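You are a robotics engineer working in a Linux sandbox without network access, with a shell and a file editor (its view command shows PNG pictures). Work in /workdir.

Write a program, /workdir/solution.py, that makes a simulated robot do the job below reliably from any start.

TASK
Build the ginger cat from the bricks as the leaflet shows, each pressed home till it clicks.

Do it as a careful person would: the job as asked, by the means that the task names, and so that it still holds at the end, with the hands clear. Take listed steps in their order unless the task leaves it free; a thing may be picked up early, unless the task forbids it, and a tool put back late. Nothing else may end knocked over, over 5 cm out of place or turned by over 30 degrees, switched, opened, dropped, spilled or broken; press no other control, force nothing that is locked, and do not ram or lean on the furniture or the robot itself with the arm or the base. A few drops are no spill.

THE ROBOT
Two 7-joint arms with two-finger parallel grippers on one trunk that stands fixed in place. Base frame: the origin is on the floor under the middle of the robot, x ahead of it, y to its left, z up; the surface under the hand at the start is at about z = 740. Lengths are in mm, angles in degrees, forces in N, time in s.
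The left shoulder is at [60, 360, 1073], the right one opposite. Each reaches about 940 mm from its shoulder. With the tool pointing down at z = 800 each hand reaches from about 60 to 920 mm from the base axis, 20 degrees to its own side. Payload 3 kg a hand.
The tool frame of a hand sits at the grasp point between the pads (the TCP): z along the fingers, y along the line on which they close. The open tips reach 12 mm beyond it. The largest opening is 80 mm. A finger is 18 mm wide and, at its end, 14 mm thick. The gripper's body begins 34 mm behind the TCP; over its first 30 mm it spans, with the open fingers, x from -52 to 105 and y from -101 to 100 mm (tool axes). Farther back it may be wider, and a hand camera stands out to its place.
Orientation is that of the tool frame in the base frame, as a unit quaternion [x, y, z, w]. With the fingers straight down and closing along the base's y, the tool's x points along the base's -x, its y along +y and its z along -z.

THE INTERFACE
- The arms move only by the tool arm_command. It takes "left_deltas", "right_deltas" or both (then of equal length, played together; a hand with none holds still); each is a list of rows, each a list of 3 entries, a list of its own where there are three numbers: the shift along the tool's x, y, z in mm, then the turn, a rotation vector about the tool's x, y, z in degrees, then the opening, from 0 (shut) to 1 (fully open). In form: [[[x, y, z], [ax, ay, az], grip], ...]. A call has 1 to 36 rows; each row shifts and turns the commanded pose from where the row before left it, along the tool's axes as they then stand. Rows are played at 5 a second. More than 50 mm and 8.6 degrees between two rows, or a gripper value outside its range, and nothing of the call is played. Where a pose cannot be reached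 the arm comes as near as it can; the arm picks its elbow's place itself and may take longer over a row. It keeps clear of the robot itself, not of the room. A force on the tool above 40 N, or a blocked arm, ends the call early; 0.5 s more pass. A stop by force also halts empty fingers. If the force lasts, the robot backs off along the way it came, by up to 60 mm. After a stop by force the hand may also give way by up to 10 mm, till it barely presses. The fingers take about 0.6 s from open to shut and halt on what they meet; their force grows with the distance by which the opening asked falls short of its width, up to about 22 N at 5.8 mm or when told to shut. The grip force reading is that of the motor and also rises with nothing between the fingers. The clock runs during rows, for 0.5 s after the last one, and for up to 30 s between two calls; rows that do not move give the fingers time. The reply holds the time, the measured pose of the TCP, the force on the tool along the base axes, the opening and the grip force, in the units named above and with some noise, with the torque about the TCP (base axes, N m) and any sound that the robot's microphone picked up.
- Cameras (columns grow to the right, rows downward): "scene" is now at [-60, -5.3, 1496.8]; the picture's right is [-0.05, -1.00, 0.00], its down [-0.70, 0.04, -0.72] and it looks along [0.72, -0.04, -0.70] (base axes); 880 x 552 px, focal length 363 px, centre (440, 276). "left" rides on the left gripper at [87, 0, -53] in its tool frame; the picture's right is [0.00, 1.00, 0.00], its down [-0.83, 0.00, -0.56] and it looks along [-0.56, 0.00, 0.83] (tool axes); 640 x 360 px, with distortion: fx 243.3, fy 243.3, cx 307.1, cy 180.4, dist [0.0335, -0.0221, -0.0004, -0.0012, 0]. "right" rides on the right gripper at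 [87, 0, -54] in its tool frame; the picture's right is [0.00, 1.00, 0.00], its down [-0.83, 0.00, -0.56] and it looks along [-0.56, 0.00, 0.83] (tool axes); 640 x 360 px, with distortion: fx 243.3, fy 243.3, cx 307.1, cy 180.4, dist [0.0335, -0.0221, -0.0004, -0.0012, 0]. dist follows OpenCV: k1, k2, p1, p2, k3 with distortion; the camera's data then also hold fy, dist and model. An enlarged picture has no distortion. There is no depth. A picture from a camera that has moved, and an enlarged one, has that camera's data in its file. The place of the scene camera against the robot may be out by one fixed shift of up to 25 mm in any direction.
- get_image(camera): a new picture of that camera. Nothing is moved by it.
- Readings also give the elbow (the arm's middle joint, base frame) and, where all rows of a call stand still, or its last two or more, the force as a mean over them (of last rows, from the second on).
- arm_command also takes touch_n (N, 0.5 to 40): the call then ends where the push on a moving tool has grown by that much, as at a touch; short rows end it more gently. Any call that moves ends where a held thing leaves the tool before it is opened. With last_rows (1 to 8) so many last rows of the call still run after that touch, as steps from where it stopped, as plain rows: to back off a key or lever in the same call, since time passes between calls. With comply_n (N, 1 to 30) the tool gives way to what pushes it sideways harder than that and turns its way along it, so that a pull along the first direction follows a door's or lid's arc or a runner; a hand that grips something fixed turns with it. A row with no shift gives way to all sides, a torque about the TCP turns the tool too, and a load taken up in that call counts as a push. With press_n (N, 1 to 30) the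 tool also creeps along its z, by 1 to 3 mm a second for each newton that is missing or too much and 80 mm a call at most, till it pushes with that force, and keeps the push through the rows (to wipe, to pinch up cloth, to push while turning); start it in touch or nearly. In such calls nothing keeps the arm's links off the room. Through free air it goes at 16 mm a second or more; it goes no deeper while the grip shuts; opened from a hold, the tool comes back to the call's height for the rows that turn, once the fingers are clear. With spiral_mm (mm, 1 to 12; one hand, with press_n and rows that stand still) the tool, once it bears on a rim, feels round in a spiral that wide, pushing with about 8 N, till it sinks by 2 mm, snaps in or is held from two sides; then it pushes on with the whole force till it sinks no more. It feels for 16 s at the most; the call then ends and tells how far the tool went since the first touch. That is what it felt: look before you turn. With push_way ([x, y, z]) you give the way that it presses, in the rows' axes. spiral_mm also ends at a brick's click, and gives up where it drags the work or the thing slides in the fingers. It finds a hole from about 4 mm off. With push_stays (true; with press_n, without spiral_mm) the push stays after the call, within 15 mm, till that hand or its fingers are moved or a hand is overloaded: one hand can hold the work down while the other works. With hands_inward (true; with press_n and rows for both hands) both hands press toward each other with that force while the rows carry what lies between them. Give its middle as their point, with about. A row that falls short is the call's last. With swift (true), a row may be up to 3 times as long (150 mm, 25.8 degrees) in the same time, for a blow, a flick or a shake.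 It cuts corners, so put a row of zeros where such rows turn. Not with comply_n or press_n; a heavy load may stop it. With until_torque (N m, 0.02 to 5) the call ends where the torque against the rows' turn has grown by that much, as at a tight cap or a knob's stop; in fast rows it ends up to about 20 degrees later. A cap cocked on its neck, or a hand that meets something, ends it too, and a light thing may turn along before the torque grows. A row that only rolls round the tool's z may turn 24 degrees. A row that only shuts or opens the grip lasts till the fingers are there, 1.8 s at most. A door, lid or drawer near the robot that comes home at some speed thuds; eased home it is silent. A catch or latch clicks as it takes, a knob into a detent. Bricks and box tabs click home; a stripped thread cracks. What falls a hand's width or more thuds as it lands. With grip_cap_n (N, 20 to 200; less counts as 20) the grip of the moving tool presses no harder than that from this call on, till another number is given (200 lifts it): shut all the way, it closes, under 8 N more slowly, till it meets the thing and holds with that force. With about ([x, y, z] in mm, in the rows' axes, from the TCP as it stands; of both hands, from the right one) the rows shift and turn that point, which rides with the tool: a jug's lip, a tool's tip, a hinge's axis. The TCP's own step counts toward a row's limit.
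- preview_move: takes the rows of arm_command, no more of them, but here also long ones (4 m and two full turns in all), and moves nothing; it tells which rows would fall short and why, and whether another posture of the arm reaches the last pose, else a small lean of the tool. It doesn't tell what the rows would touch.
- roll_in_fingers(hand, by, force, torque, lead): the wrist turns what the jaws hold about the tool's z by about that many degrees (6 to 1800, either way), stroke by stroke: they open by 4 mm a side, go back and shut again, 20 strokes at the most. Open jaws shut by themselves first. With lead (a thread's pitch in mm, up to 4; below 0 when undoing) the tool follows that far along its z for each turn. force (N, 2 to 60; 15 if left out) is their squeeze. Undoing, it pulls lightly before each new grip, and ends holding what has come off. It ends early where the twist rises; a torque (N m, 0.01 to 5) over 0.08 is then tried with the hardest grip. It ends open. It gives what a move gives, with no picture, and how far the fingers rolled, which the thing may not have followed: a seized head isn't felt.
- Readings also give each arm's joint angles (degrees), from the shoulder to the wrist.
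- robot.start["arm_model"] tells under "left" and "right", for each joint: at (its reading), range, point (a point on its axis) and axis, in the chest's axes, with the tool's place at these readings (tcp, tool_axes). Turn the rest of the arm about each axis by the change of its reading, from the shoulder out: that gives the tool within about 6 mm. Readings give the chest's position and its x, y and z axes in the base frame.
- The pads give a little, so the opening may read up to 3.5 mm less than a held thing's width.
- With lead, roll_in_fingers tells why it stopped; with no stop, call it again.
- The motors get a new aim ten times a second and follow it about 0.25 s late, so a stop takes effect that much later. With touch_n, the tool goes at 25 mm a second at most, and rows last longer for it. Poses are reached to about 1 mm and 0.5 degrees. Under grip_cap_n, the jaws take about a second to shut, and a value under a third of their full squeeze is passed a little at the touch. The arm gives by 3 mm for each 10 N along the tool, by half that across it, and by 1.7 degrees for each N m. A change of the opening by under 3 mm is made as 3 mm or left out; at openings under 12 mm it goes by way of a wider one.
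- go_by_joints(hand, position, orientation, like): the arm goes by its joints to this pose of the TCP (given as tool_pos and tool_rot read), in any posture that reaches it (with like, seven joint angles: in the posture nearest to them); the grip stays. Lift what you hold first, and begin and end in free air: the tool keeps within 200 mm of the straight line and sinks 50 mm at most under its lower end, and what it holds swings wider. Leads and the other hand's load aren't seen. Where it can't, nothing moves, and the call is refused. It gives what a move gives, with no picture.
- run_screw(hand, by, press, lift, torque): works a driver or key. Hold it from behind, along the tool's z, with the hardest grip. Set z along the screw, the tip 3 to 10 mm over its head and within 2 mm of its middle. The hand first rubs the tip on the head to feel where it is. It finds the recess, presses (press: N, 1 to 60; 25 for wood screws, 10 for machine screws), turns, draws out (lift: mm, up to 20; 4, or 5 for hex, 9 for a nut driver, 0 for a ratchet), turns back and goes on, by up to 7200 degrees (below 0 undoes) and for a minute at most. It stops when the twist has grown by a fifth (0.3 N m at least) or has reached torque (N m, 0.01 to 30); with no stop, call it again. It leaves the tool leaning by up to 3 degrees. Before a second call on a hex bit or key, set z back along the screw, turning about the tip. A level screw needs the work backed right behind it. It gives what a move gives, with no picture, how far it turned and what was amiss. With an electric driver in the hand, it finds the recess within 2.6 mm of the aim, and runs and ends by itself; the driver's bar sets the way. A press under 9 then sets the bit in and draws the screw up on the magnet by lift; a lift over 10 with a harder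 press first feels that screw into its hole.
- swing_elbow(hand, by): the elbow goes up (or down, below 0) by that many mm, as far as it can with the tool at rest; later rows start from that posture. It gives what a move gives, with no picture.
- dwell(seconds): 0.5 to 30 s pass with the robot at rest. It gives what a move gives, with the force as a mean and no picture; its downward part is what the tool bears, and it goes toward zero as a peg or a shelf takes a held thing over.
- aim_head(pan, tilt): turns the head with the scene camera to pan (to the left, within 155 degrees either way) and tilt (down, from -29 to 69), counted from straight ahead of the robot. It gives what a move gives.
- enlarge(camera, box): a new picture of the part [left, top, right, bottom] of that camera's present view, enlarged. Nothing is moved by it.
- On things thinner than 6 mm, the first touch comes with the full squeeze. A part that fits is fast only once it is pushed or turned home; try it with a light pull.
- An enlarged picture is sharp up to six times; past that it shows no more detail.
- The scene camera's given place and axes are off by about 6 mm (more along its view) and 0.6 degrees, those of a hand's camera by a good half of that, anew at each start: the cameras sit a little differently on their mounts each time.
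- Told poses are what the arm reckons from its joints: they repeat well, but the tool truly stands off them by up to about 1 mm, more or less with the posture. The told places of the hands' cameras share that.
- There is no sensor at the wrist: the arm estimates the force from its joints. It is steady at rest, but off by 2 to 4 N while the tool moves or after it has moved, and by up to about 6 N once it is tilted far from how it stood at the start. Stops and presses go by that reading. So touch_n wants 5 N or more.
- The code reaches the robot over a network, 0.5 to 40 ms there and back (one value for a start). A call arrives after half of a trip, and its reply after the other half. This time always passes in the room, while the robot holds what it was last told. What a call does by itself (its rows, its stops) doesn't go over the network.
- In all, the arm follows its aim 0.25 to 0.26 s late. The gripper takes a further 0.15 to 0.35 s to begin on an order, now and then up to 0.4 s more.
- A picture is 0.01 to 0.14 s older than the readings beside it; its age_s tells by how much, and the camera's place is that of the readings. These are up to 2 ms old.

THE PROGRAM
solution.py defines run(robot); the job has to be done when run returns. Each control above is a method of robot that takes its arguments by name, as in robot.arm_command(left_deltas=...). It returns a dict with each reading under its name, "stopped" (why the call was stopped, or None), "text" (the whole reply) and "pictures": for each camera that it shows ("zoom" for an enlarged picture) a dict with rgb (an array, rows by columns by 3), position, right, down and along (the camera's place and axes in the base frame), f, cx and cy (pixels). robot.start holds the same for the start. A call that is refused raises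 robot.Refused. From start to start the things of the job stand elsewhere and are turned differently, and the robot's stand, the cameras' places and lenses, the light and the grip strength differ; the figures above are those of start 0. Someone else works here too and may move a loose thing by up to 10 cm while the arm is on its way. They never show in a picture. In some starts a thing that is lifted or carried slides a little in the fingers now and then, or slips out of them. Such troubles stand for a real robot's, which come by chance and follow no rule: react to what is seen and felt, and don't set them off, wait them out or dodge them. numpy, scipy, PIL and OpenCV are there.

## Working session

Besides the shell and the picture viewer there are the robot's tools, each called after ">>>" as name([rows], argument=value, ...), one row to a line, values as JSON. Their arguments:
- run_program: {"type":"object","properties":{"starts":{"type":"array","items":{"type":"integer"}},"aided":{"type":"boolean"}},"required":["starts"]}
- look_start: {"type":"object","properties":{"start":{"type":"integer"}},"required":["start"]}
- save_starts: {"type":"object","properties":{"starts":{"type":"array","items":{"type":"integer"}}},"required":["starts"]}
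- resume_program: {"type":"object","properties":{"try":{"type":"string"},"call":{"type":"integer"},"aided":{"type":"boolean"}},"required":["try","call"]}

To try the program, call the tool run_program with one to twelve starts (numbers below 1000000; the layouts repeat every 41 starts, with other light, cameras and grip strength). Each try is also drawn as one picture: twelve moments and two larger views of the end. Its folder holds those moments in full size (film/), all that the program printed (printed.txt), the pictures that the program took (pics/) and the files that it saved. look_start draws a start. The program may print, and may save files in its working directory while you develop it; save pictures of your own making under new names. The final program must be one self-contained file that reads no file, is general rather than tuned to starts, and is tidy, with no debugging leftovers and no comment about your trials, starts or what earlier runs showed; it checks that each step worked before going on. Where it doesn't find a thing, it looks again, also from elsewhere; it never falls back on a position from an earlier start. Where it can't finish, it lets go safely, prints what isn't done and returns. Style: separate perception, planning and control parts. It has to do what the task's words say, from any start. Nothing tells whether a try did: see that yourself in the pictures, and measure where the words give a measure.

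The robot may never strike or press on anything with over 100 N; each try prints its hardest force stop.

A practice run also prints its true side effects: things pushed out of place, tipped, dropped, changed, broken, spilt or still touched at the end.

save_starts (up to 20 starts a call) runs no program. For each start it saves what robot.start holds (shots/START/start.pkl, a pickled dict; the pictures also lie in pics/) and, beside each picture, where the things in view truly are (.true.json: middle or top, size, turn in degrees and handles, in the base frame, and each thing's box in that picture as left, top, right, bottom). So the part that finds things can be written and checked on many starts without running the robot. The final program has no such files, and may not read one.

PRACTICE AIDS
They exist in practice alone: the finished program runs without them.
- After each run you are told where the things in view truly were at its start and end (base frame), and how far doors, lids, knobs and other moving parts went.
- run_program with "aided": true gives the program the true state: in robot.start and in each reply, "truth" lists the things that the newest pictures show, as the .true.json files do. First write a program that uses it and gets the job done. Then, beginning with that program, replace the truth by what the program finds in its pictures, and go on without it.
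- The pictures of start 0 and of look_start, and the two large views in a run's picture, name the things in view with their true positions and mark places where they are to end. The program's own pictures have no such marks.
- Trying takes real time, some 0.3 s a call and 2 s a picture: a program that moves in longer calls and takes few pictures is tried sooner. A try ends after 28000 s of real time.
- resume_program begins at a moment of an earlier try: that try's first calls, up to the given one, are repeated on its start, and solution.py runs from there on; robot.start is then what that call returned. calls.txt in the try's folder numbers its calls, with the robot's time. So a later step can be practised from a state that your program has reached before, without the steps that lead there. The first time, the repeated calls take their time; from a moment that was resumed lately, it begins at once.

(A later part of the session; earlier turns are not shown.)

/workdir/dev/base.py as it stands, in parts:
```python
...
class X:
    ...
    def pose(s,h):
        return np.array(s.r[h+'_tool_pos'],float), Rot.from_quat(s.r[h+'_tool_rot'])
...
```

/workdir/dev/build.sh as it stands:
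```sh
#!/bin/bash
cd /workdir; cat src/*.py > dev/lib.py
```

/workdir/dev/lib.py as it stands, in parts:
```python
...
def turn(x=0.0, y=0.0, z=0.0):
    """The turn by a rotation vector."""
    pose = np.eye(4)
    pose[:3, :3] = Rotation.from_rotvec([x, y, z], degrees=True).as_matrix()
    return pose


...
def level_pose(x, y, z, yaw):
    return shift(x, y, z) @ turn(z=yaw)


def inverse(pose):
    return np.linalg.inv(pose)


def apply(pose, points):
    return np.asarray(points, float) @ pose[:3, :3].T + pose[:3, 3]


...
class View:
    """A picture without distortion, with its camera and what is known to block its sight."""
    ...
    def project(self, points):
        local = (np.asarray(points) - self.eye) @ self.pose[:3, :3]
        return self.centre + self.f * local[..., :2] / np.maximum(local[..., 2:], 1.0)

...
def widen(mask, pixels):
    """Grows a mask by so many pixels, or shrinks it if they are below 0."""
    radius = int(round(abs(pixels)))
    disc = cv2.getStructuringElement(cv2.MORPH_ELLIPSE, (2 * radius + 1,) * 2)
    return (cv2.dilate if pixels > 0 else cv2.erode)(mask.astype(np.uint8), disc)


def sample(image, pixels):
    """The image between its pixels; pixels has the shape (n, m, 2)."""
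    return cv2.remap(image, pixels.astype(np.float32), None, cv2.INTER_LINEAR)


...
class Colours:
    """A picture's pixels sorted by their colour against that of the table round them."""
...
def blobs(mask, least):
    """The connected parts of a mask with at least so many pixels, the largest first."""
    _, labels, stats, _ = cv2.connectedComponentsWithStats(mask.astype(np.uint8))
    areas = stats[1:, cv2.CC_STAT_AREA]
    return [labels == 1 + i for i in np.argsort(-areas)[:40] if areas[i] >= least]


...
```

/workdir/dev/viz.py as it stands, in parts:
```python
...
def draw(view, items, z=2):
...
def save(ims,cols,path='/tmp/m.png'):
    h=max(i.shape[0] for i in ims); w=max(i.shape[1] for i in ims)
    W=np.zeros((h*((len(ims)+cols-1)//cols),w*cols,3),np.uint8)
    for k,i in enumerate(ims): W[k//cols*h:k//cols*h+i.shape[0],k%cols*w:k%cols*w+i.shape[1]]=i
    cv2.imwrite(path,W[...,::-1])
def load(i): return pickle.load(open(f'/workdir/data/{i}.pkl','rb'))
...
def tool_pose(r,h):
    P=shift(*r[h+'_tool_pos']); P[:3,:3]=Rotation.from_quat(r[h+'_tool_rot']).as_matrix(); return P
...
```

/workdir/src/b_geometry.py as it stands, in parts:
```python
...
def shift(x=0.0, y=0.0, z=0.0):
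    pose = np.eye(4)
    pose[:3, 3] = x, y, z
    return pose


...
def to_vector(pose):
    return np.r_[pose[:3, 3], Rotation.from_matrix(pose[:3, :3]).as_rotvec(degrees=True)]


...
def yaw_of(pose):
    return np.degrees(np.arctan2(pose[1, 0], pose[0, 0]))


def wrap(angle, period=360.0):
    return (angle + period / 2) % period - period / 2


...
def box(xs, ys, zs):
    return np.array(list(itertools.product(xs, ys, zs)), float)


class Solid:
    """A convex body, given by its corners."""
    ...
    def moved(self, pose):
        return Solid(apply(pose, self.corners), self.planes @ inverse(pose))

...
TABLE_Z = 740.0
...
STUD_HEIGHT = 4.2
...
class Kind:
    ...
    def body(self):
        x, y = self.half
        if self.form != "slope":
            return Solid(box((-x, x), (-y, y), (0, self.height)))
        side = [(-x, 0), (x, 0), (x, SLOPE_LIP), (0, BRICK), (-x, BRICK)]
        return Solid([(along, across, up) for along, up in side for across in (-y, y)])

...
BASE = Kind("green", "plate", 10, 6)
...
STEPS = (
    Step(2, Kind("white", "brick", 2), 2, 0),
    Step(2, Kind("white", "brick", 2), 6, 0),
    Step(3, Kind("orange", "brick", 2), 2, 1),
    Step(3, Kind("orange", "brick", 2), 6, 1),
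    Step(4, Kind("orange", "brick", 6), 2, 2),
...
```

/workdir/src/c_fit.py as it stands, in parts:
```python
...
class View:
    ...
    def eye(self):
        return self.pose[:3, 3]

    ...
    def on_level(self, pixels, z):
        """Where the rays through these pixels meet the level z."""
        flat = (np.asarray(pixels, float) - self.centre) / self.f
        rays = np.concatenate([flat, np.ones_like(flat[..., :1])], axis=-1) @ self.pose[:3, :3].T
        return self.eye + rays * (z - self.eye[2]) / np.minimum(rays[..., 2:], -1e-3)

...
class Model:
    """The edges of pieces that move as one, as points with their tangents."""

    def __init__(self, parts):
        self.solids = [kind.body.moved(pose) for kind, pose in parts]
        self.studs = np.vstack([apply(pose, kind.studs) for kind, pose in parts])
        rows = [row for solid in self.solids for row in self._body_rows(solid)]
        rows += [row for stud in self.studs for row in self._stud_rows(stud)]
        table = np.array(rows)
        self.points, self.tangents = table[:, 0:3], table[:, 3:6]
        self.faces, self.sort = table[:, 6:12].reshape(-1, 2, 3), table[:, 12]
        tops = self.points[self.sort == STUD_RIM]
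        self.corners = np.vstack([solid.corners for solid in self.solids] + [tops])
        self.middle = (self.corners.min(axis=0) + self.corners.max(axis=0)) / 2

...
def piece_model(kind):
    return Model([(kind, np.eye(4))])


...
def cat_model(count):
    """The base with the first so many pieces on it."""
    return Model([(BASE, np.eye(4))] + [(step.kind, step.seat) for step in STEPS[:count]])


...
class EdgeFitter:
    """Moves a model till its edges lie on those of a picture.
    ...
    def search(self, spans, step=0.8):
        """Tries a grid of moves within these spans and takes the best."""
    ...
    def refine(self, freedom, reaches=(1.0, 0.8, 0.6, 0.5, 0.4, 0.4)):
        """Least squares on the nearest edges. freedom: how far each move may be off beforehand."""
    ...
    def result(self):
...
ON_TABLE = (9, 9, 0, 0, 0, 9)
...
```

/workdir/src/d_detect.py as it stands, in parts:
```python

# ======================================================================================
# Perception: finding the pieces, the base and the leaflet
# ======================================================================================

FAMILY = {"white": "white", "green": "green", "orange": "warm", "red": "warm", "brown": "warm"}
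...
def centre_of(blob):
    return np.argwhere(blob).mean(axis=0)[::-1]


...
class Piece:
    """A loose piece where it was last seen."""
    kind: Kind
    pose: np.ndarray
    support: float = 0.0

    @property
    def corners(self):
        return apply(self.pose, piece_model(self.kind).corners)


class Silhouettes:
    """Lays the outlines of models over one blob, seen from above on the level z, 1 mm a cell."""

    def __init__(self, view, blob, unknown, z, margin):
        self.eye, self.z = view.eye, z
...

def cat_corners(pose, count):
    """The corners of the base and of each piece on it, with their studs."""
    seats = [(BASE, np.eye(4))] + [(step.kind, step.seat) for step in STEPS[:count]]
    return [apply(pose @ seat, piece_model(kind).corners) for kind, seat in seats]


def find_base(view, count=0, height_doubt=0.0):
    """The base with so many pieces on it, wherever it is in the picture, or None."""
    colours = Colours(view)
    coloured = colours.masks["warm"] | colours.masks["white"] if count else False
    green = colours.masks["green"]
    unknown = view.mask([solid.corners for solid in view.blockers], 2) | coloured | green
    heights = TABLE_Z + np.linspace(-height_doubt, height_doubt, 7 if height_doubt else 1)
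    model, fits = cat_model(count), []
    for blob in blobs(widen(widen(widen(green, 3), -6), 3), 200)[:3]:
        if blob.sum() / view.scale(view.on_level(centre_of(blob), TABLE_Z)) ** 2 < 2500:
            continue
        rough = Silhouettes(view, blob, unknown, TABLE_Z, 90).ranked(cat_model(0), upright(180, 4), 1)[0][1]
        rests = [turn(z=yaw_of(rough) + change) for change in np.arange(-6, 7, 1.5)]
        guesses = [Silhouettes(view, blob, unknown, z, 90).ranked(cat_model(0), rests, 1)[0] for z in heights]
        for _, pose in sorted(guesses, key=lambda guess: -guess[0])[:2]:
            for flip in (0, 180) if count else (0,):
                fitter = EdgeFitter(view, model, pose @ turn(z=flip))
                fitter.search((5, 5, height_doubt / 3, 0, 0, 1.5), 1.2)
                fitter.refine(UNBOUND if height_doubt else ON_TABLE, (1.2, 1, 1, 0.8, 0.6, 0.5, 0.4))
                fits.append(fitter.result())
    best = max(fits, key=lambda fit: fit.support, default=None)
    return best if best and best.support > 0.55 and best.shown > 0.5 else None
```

View /tmp/m.png

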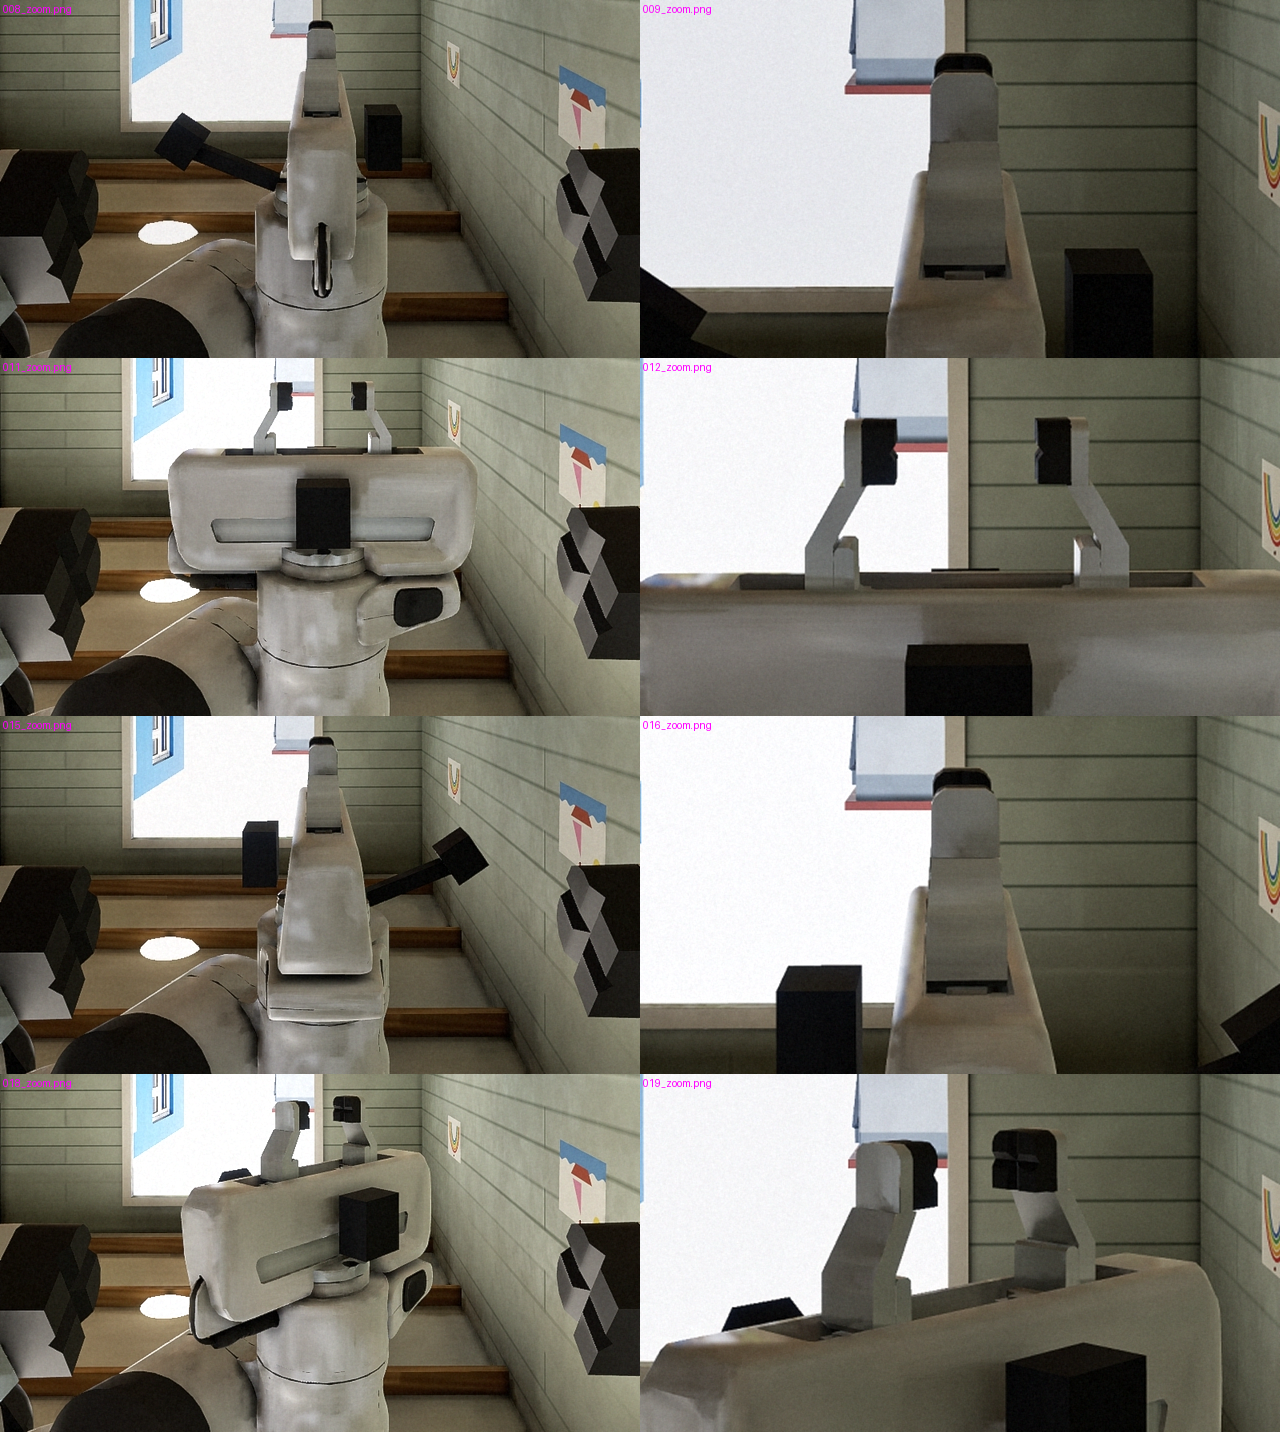

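```bash
cd /workdir/dev; cp ../runs/007_start0/data.pkl ../data/grip.pkl; cat > t10.py <<'E'
from viz import *
cal=pickle.load(open('../data/cal.pkl','rb')); D=load('grip')['data']
def pts(i,axis,val,L,ox=0,oy=0):
    d=D[i]; v=View(d['pic'],cal[0,'left']); T=inverse(tool_pose(d['read'],'right')); E=apply(T,v.eye)
    for name,u in L.items():
        u=np.array(u,float)-[ox,oy]; r=T[:3,:3]@v.pose[:3,:3]@np.r_[(u-v.centre)/v.f,1]
        p=E+r*(val-E[axis])/r[axis]; print(i,name,p.round(1))
pts(3,0,-9,{'tipin':(897,419),'tipout':(844,420),'padend':(897,484),'padout':(844,484),'knee':(806,549),'foot':(806,585),'kneein':(833,541),'blockin':(858,541),'neckin':(864,486),'tipin2':(1035,418),'tipout2':(1089,418),'knee2':(1129,548)},640,358)
pts(2,0,-18,{'bodyL':(168,470),'bodyTop':(190,450),'bodyR':(477,470),'bodyback':(172,573)},0,358)
pts(2,0,-52,{'boxa':(296,484),'boxb':(350,484),'boxc':(296,549)},0,358)
pts(2,0,0,{'knob':(461,600),'knob2':(455,580),'wrist':(257,600),'wrist2':(385,660)},0,358)
pts(0,1,0,{'cam1':(182,112),'cam2':(154,149),'cam3':(185,171),'cam4':(211,134),'stalk':(280,180),'flange':(256,200),'flange2':(388,200)})
pts(0,1,15,{'box1':(364,109),'box2':(403,109),'box3':(403,171)})
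pts(0,1,100,{'b1':(299,115),'b2':(345,115),'b3':(288,255),'b4':(355,255),'b5':(289,150),'b6':(355,150)})
pts(1,1,34,{'f1':(930,85),'f2':(998,85),'f3':(945,72)},640,0)
pts(1,1,45,{'f4':(925,200),'f5':(1005,200)},640,0)
E
python3 t10.py
```

```text
3 tipin [-9.  17.3 12.6]
3 tipout [-9.  32.2 12.3]
3 padend [-9.  17.4 -5.7]
3 padout [-9.  32.3 -5.7]
3 knee [ -9.  43. -24.]
3 foot [ -9.   43.  -34.1]
3 kneein [ -9.   35.4 -21.7]
3 blockin [ -9.   28.4 -21.7]
3 neckin [-9.  26.6 -6.3]
3 tipin2 [ -9.  -21.5  12.8]
3 tipout2 [ -9.  -36.7  12.8]
3 knee2 [ -9.  -47.9 -23.9]
2 bodyL [-18.   97.1 -43.1]
2 bodyTop [-18.   82.9 -30.2]
2 bodyR [ -18.  -102.1  -43.7]
2 bodyback [ -18.    94.7 -109.6]
2 boxa [-52.   13.6 -43.6]
2 boxb [-52.  -18.2 -43.7]
2 boxc [-52.   13.7 -82.1]
2 knob [   0.   -96.  -135.9]
2 knob2 [   0.   -92.  -122.3]
2 wrist [   0.    41.7 -135.3]
2 wrist2 [   0.   -44.6 -176.3]
0 cam1 [ 90.7   0.  -47.6]
0 cam2 [109.5   0.  -72.6]
0 cam3 [ 88.7   0.  -87.4]
0 cam4 [ 71.3   0.  -62.4]
0 stalk [ 24.9   0.  -93.4]
0 flange [  41.     0.  -106.9]
0 flange2 [ -47.8    0.  -106.8]
0 box1 [-30.4  15.  -42. ]
0 box2 [-55.6  15.  -41.9]
0 box3 [-55.8  15.  -82.3]
0 b1 [  9.5 100.  -25.4]
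0 b2 [-14.  100.  -25.3]
0 b3 [ 15.1 100.  -97.3]
0 b4 [-19.3 100.  -97.3]
0 b5 [ 14.6 100.  -43.3]
0 b6 [-19.2 100.  -43.3]
1 f1 [ 6.9 34.   8.8]
1 f2 [-11.1  34.    8.9]
1 f3 [ 2.9 34.  12.3]
1 f4 [  7.9  45.  -19.5]
1 f5 [-12.6  45.  -19.5]
```

```bash
cd /workdir/dev; cat > t11.py <<'E'
from viz import *
cal=pickle.load(open('../data/cal.pkl','rb')); ims=[]
for s in (0,1,2,3,4,5,7,10):
    d=load(f'a{s}')['data'][3]; v=View(d['pic'],cal[s,'scene']); C=Colours(v)
    b=blobs(widen(widen(C.masks['white'],4),-4),2000)[0]
    hull=cv2.convexHull(cv2.findNonZero(b.astype(np.uint8)))
    q=cv2.approxPolyDP(hull,6,True)[:,0]
    im=v.rgb.astype(np.uint8).copy(); cv2.polylines(im,[q],True,(255,0,255),2); ims.append(cv2.resize(im,None,fx=.6,fy=.6,interpolation=cv2.INTER_AREA))
    print(s,q.tolist())
save(ims,3)
E
python3 t11.py
```

```text
0 [[222, 23], [224, 34], [144, 179], [130, 185], [107, 35]]
1 [[770, 475], [768, 485], [652, 484], [663, 469]]
2 [[879, 388], [354, 418], [335, 263], [340, 188], [767, 317], [879, 371]]
3 [[528, 36], [637, 49], [611, 221], [591, 210]]
4 [[645, 203], [660, 379], [214, 441], [228, 408]]
5 [[769, 344], [173, 514], [141, 462], [62, 7], [78, 0], [715, 0], [754, 136]]
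7 [[603, 210], [584, 206], [538, 154], [509, 62], [509, 0], [558, 0]]
10 [[826, 0], [864, 278], [327, 355], [298, 239], [809, 0]]
```

View /tmp/m.png

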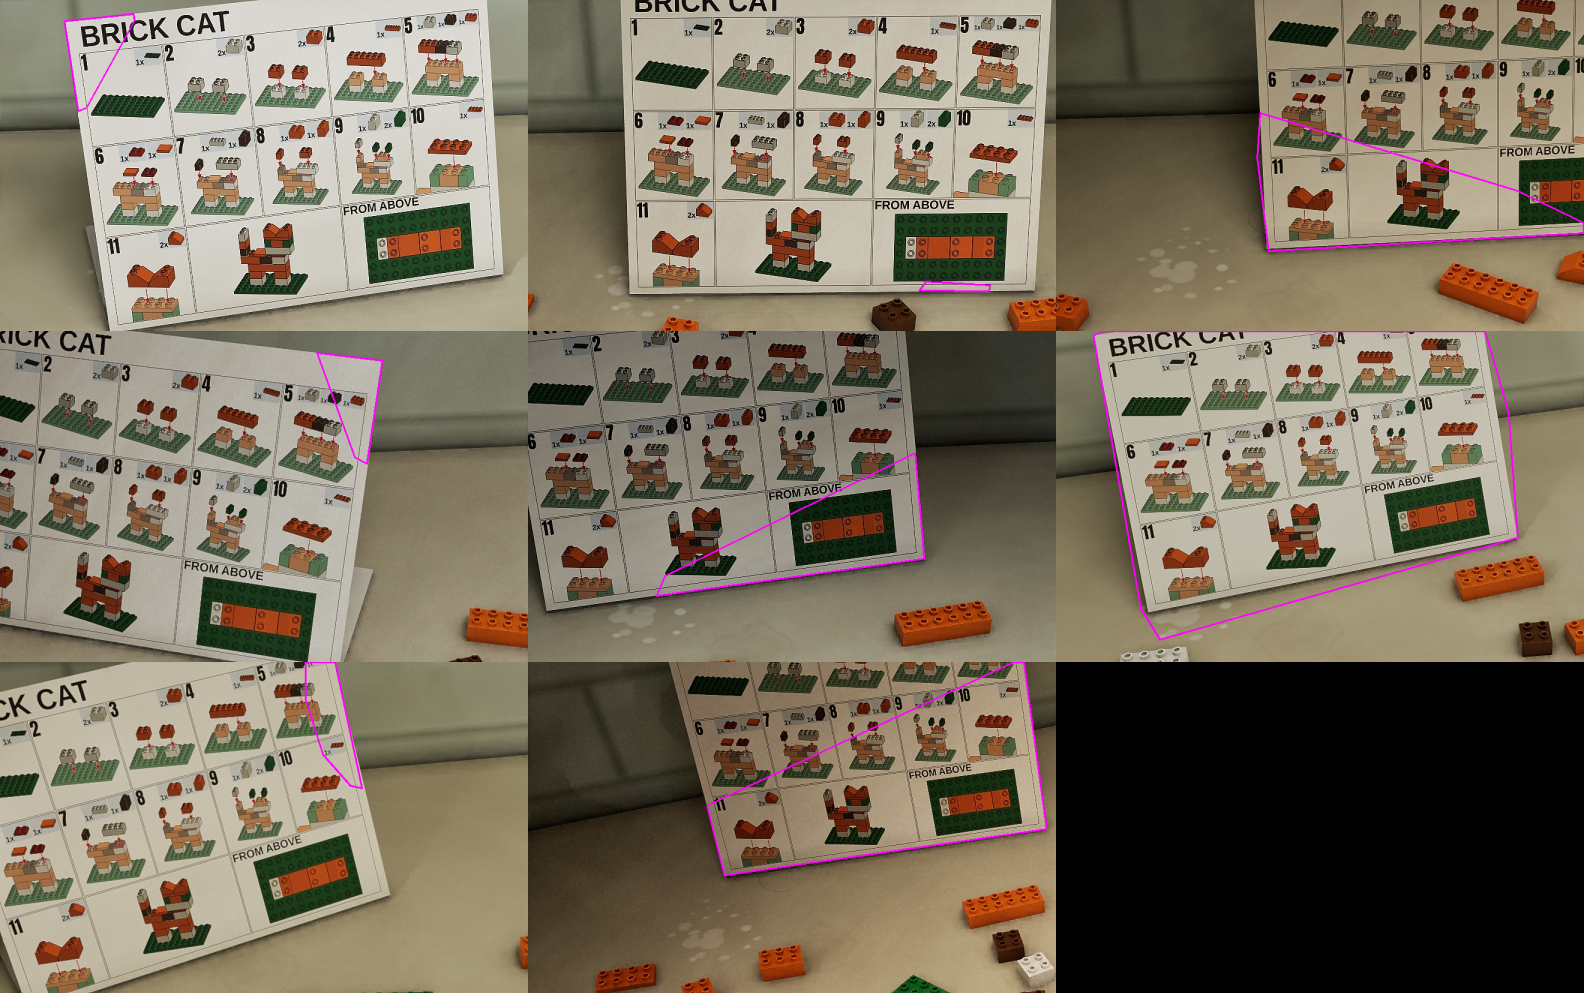

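```bash
cd /workdir/dev; cat > t11.py <<'E'
from viz import *
cal=pickle.load(open('../data/cal.pkl','rb'))
V={s:View(load(f'a{s}')['data'][3]['pic'],cal[s,'scene']) for s in (0,1,3,5,10)}
obs={0:{'TL':(65,21),'BL':(111,331),'BR':(502,274)},5:{'TL':(1093-1056,335-331),'BL':(1147-1056,611-331),'BR':(1518-1056,538-331)}}
def corner(p,W,H,lam,n):
    P=level_pose(p[0],p[1],740,p[2])@turn(y=lam)
    return apply(P,[0,W/2 if n[1]=='L' else -W/2,H if n[0]=='T' else 0])
def f(x):
    return np.concatenate([V[s].project(corner(x[3+3*i:6+3*i],*x[:3],n))-np.array(u)/.6 for i,s in enumerate(obs) for n,u in obs[s].items()])
r=least_squares(f,[300,210,20,900,-100,0,900,-100,0]); print(r.x,r.fun)
ims=[]
for i,s in enumerate(obs):
    W,H,lam=r.x[:3]; p=r.x[3+3*i:6+3*i]; P=level_pose(p[0],p[1],740,p[2])@turn(y=lam)
    uu,vv=np.meshgrid(np.arange(200,-200,-.33333),np.arange(290,-10,-.33333))
    ims.append(sample(V[s].rgb,V[s].project(apply(P,np.dstack([0*uu,uu,vv])))).astype(np.uint8))
save(ims,1)
E
python3 t11.py
```

```text
[ 423.47  300.97   28.12  900.25 -116.19    9.98  967.76 -100.38    2.96] [ 0.56 -0.35 -1.99  0.96  1.46 -1.31  0.5   0.22  1.04  0.03 -1.71  0.61]
```

View /tmp/m.png

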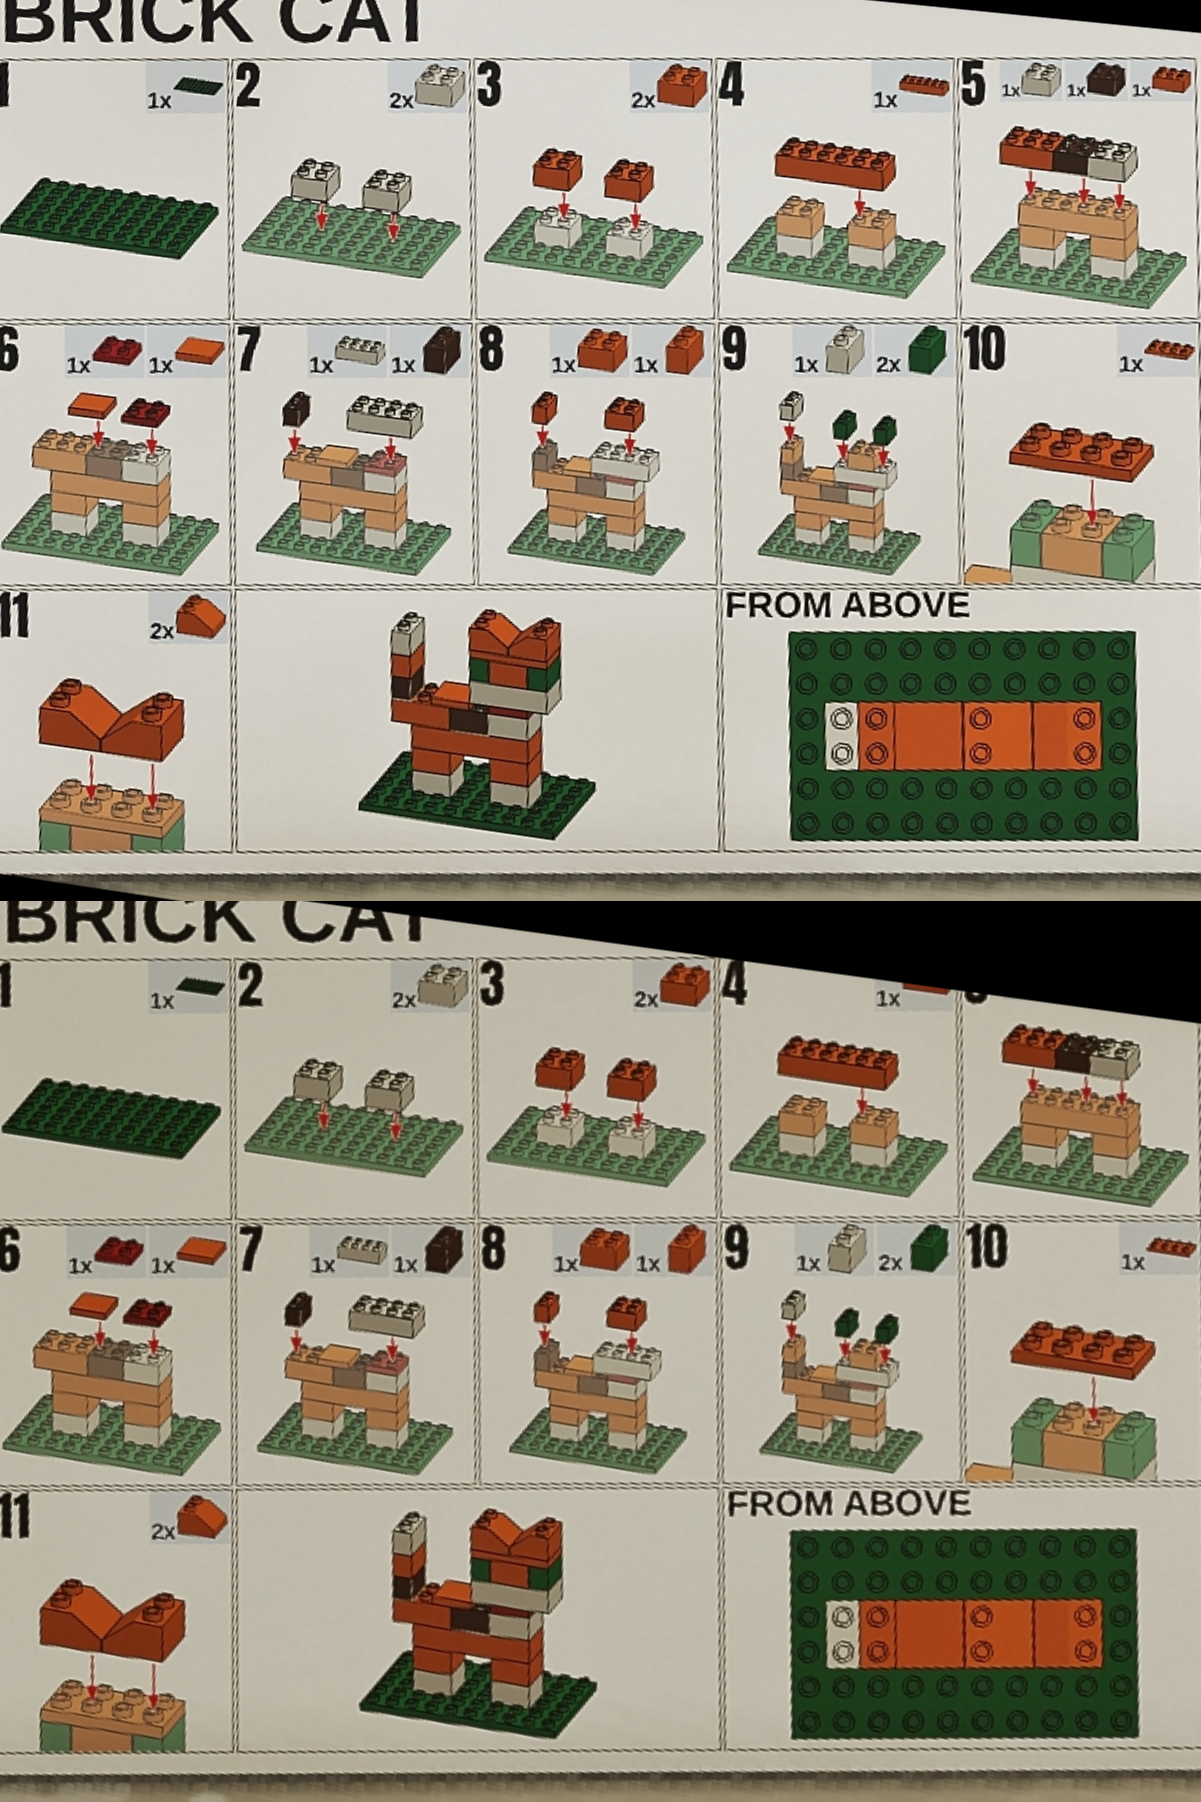

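```bash
cd /workdir; python3 - <<'E'
p='src/b_geometry.py'; s=open(p).read()
s=s[:s.index('''

# ======================================================================================
# The gripper's shape''')]
s=s.replace('''    @property
    def studs(self):''','''    @property
    @lru_cache(maxsize=None)
    def bounds(self):
        """The box round the piece and its studs."""
        x, y = self.half
        return Solid(box((-x, x), (-y, y), (0, self.height + (self.form != "tile") * STUD_HEIGHT)))

    @property
    def studs(self):''')
s+='''

def cat_parts(count):
    """The base and the first so many pieces, each as its kind and its pose on the base."""
    return [(BASE, np.eye(4))] + [(step.kind, step.seat) for step in STEPS[:count]]


# The leaflet is an A3 sheet on a stand. Its frame lies in the middle of its foot, x to the back.
SHEET = turn(y=28)
SHEET_SIZE = ((-211, 211), (0, 300))
SHEET_PLAN_VIEW = ((-179, -63), (10, 79))
LEAFLET_STAND = Solid(box((0,), (-1, 1), (0,)).tolist() + box((1,), (-1, 1), (0, 1)).tolist())


# ======================================================================================
# The robot's shape and reach
# ======================================================================================

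SHOULDER = {"left": np.array([60, 360, 1073.0]), "right": np.array([60, -360, 1073.0])}
OUTWARD = {"left": 1, "right": -1}
ARM_LENGTH = 719.0
WRIST_BACK, WRIST_ASIDE = 207.0, 88.0
DOWN = turn(y=180)
TIP = 12.4
WIDEST = 80.0

# Balls round the gripper's body, its connector, its camera and the wrist: x, y, z, radius.
HAND_BALLS = np.array(
    [(0, y, -53, 25) for y in range(-84, 85, 14)] + [(0, y, -85, 36) for y in range(-72, 73, 24)]
    + [(-40, y, z, 24) for y in (-5, 5) for z in (-56, -72)] + [(90, 0, -67, 29), (55, 0, -80, 18)]
    + [(0, 0, -140, 55), (0, 0, -200, 55), (0, -70, -135, 32)], float)


@lru_cache(maxsize=None)
def finger_solids(opening):
    """The two fingers in the tool frame, each as its padded end and its slanting shank."""
    solids = []
    for side in (-1, 1):
        def across(*ys):
            return side * (opening / 2 + np.array(ys))
        solids.append(Solid(box((-9, 9), across(0, 15), (-6, TIP))))
        solids.append(Solid(np.vstack([box((-9, 9), across(9, 15), [-6]),
                                       box((-10.5, 10.5), across(11, 26), (-23, -34))])))
    return solids


def tool_pose(position, yaw, lean=(0, 0)):
    """The fingers down, turned by yaw about the upright, then leant by a level rotation vector."""
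    return shift(*position) @ turn(*lean) @ turn(z=yaw) @ DOWN


def tool_numbers(pose, side):
    """Position, yaw and lean of a tool pose; the yaw lies within the turn that this wrist makes."""
    axis = np.cross([0, 0, -1], pose[:3, 2])
    size = np.linalg.norm(axis)
    lean = axis[:2] / max(size, 1e-9) * np.degrees(np.arctan2(size, -pose[2, 2]))
    middle = -54 * OUTWARD[side]
    return np.r_[pose[:3, 3], middle + wrap(yaw_of(turn(*-lean) @ pose @ DOWN) - middle), lean]


def tool_path(start, goal, side, shares):
    """Poses on the way between two tool poses."""
    first, last = tool_numbers(start, side), tool_numbers(goal, side)
    steps = [first + share * (last - first) for share in shares]
    return [tool_pose(step[:3], step[3], step[4:]) for step in steps]


def wrist_of(pose, side):
    foot = pose[:3, 3] - WRIST_BACK * pose[:3, 2]
    aside = SHOULDER[side] - foot
    aside -= (aside @ pose[:3, 2]) * pose[:3, 2]
    return foot + WRIST_ASIDE * aside / np.linalg.norm(aside)


def reach_left(pose, side):
    """How much farther the arm could stretch at this pose; below 0 if it cannot take it."""
    out = pose[:2, 3] - SHOULDER[side][:2]
    twist = (np.degrees(np.arctan2(out[1], out[0])) - tool_numbers(pose, side)[3]) * OUTWARD[side]
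    if not -105 < twist < 197:
        return -np.inf
    return ARM_LENGTH - np.linalg.norm(wrist_of(pose, side) - SHOULDER[side])
'''
s=s.replace('''LEAFLET_STAND = Solid(box((0,), (-1, 1), (0,)).tolist() + box((1,), (-1, 1), (0, 1)).tolist())''','''LEAFLET_STAND = Solid(np.vstack([apply(SHEET, box([-4], (-216, 216), (-3, 305))),
                                 box([200], (-216, 216), (-1, 270))]))''')
open(p,'w').write(s)

p='src/c_fit.py'; s=open(p).read()
s=s.replace('''    """The edges of pieces that move as one, as points with their tangents."""

    def __init__(self, parts):
        self.solids = [kind.body.moved(pose) for kind, pose in parts]
        self.studs = np.vstack([apply(pose, kind.studs) for kind, pose in parts])
''','''    """The edges of bodies and studs that move as one, as points with their tangents."""

    def __init__(self, solids, studs=()):
        self.solids, self.studs = solids, np.reshape(studs, (-1, 3))
''')
s=s.replace('''    return Model([(kind, np.eye(4))])''','''    return Model([kind.body], kind.studs)''')
s=s.replace('''    return Model([(BASE, np.eye(4))] + [(step.kind, step.seat) for step in STEPS[:count]])
''','''    parts = cat_parts(count)
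    return Model([kind.body.moved(seat) for kind, seat in parts],
                 np.vstack([apply(seat, kind.studs) for kind, seat in parts]))


@lru_cache(maxsize=None)
def leaflet_model():
    """The sheet's outline and that of the green view from above on it."""
    return Model([Solid(box(depths, *sides)).moved(SHEET)
                  for depths, sides in (((0, 0.4), SHEET_SIZE), ((-0.4, 0), SHEET_PLAN_VIEW))])
''')
open(p,'w').write(s)

p='src/d_detect.py'; s=open(p).read()
old=s[s.index("def cat_corners"):s.index("def find_base")]
s=s.replace(old,'')
s+='''

def find_leaflet(view):
    """The leaflet's pose, found from the green view from above that is printed on it, or None."""
    mark = apply(SHEET, [0, *np.mean(SHEET_PLAN_VIEW, axis=1)])
    fits = []
    for blob in blobs(widen(Colours(view).masks["green"], 1), 150)[:4]:
        spot = view.on_level(centre_of(blob), TABLE_Z + mark[2])
        for yaw in range(-48, 49, 8):
            fitter = EdgeFitter(view, leaflet_model(), level_pose(*spot, yaw) @ shift(*-mark))
            fitter.search((21, 15, 0, 0, 0, 4), 3.0).refine(ON_TABLE, (4, 3, 2, 2))
            fits.append(fitter.result())
    best = max(fits, key=lambda fit: fit.support * fit.shown, default=None)
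    return best if best and best.support > 0.35 else None
'''
open(p,'w').write(s)
E
dev/build.sh; cd dev; echo '
def cat_corners(pose,count): return [k.bounds.moved(pose@s).corners for k,s in cat_parts(count)]' >> viz.py
cat > t11.py <<'E'
from viz import *
import time
cal=pickle.load(open('../data/cal.pkl','rb')); ims=[]
for s in (0,1,2,3,4,5,7,10):
    d=load(f'a{s}')['data'][3]; v=View(d['pic'],cal[s,'scene']); t=time.time(); f=find_leaflet(v)
    print(s,f and (to_vector(f.pose),f.support,f.shown),time.time()-t)
    im=draw(v,[(leaflet_model(),f.pose)] if f else [],1); ims.append(cv2.resize(im,None,fx=.6,fy=.6,interpolation=cv2.INTER_AREA))
save(ims,3)
E
python3 t11.py
```

```text
0 (array([ 899.06, -115.46,  740.  ,   -0.  ,    0.  ,   10.36]), 0.8282356051158105, 0.8791018998272885) 1.0974531173706055
1 (array([ 929.29, -130.13,  740.  ,   -0.  ,    0.  ,   -0.91]), 0.928590572931265, 0.7749003984063745) 1.0677242279052734
2 (array([ 982.5 , -209.28,  740.  ,   -0.  ,    0.  ,    2.08]), 0.5057656455766797, 0.5604490500863558) 1.076159954071045
3 (array([901.99,  46.78, 740.  ,  -0.  ,   0.  , -19.99]), 0.7561872241378346, 0.6986183074265976) 0.9840834140777588
4 (array([987.87, -37.46, 740.  ,  -0.  ,   0.  ,   8.75]), 0.9352226928570638, 0.6653386454183267) 0.9504702091217041
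5 (array([ 967.97, -101.12,  740.  ,   -0.  ,    0.  ,    3.71]), 0.9014079275355789, 0.7798804780876494) 1.0077431201934814
7 (array([913.6 ,  -5.32, 740.  ,  -0.  ,   0.  ,  19.73]), 0.7588935384975862, 0.6174438687392055) 0.9837253093719482
10 (array([1036.12, -172.8 ,  740.  ,   -0.  ,    0.  ,   -6.84]), 0.9045668142980743, 0.7161354581673307) 0.9897031784057617
```

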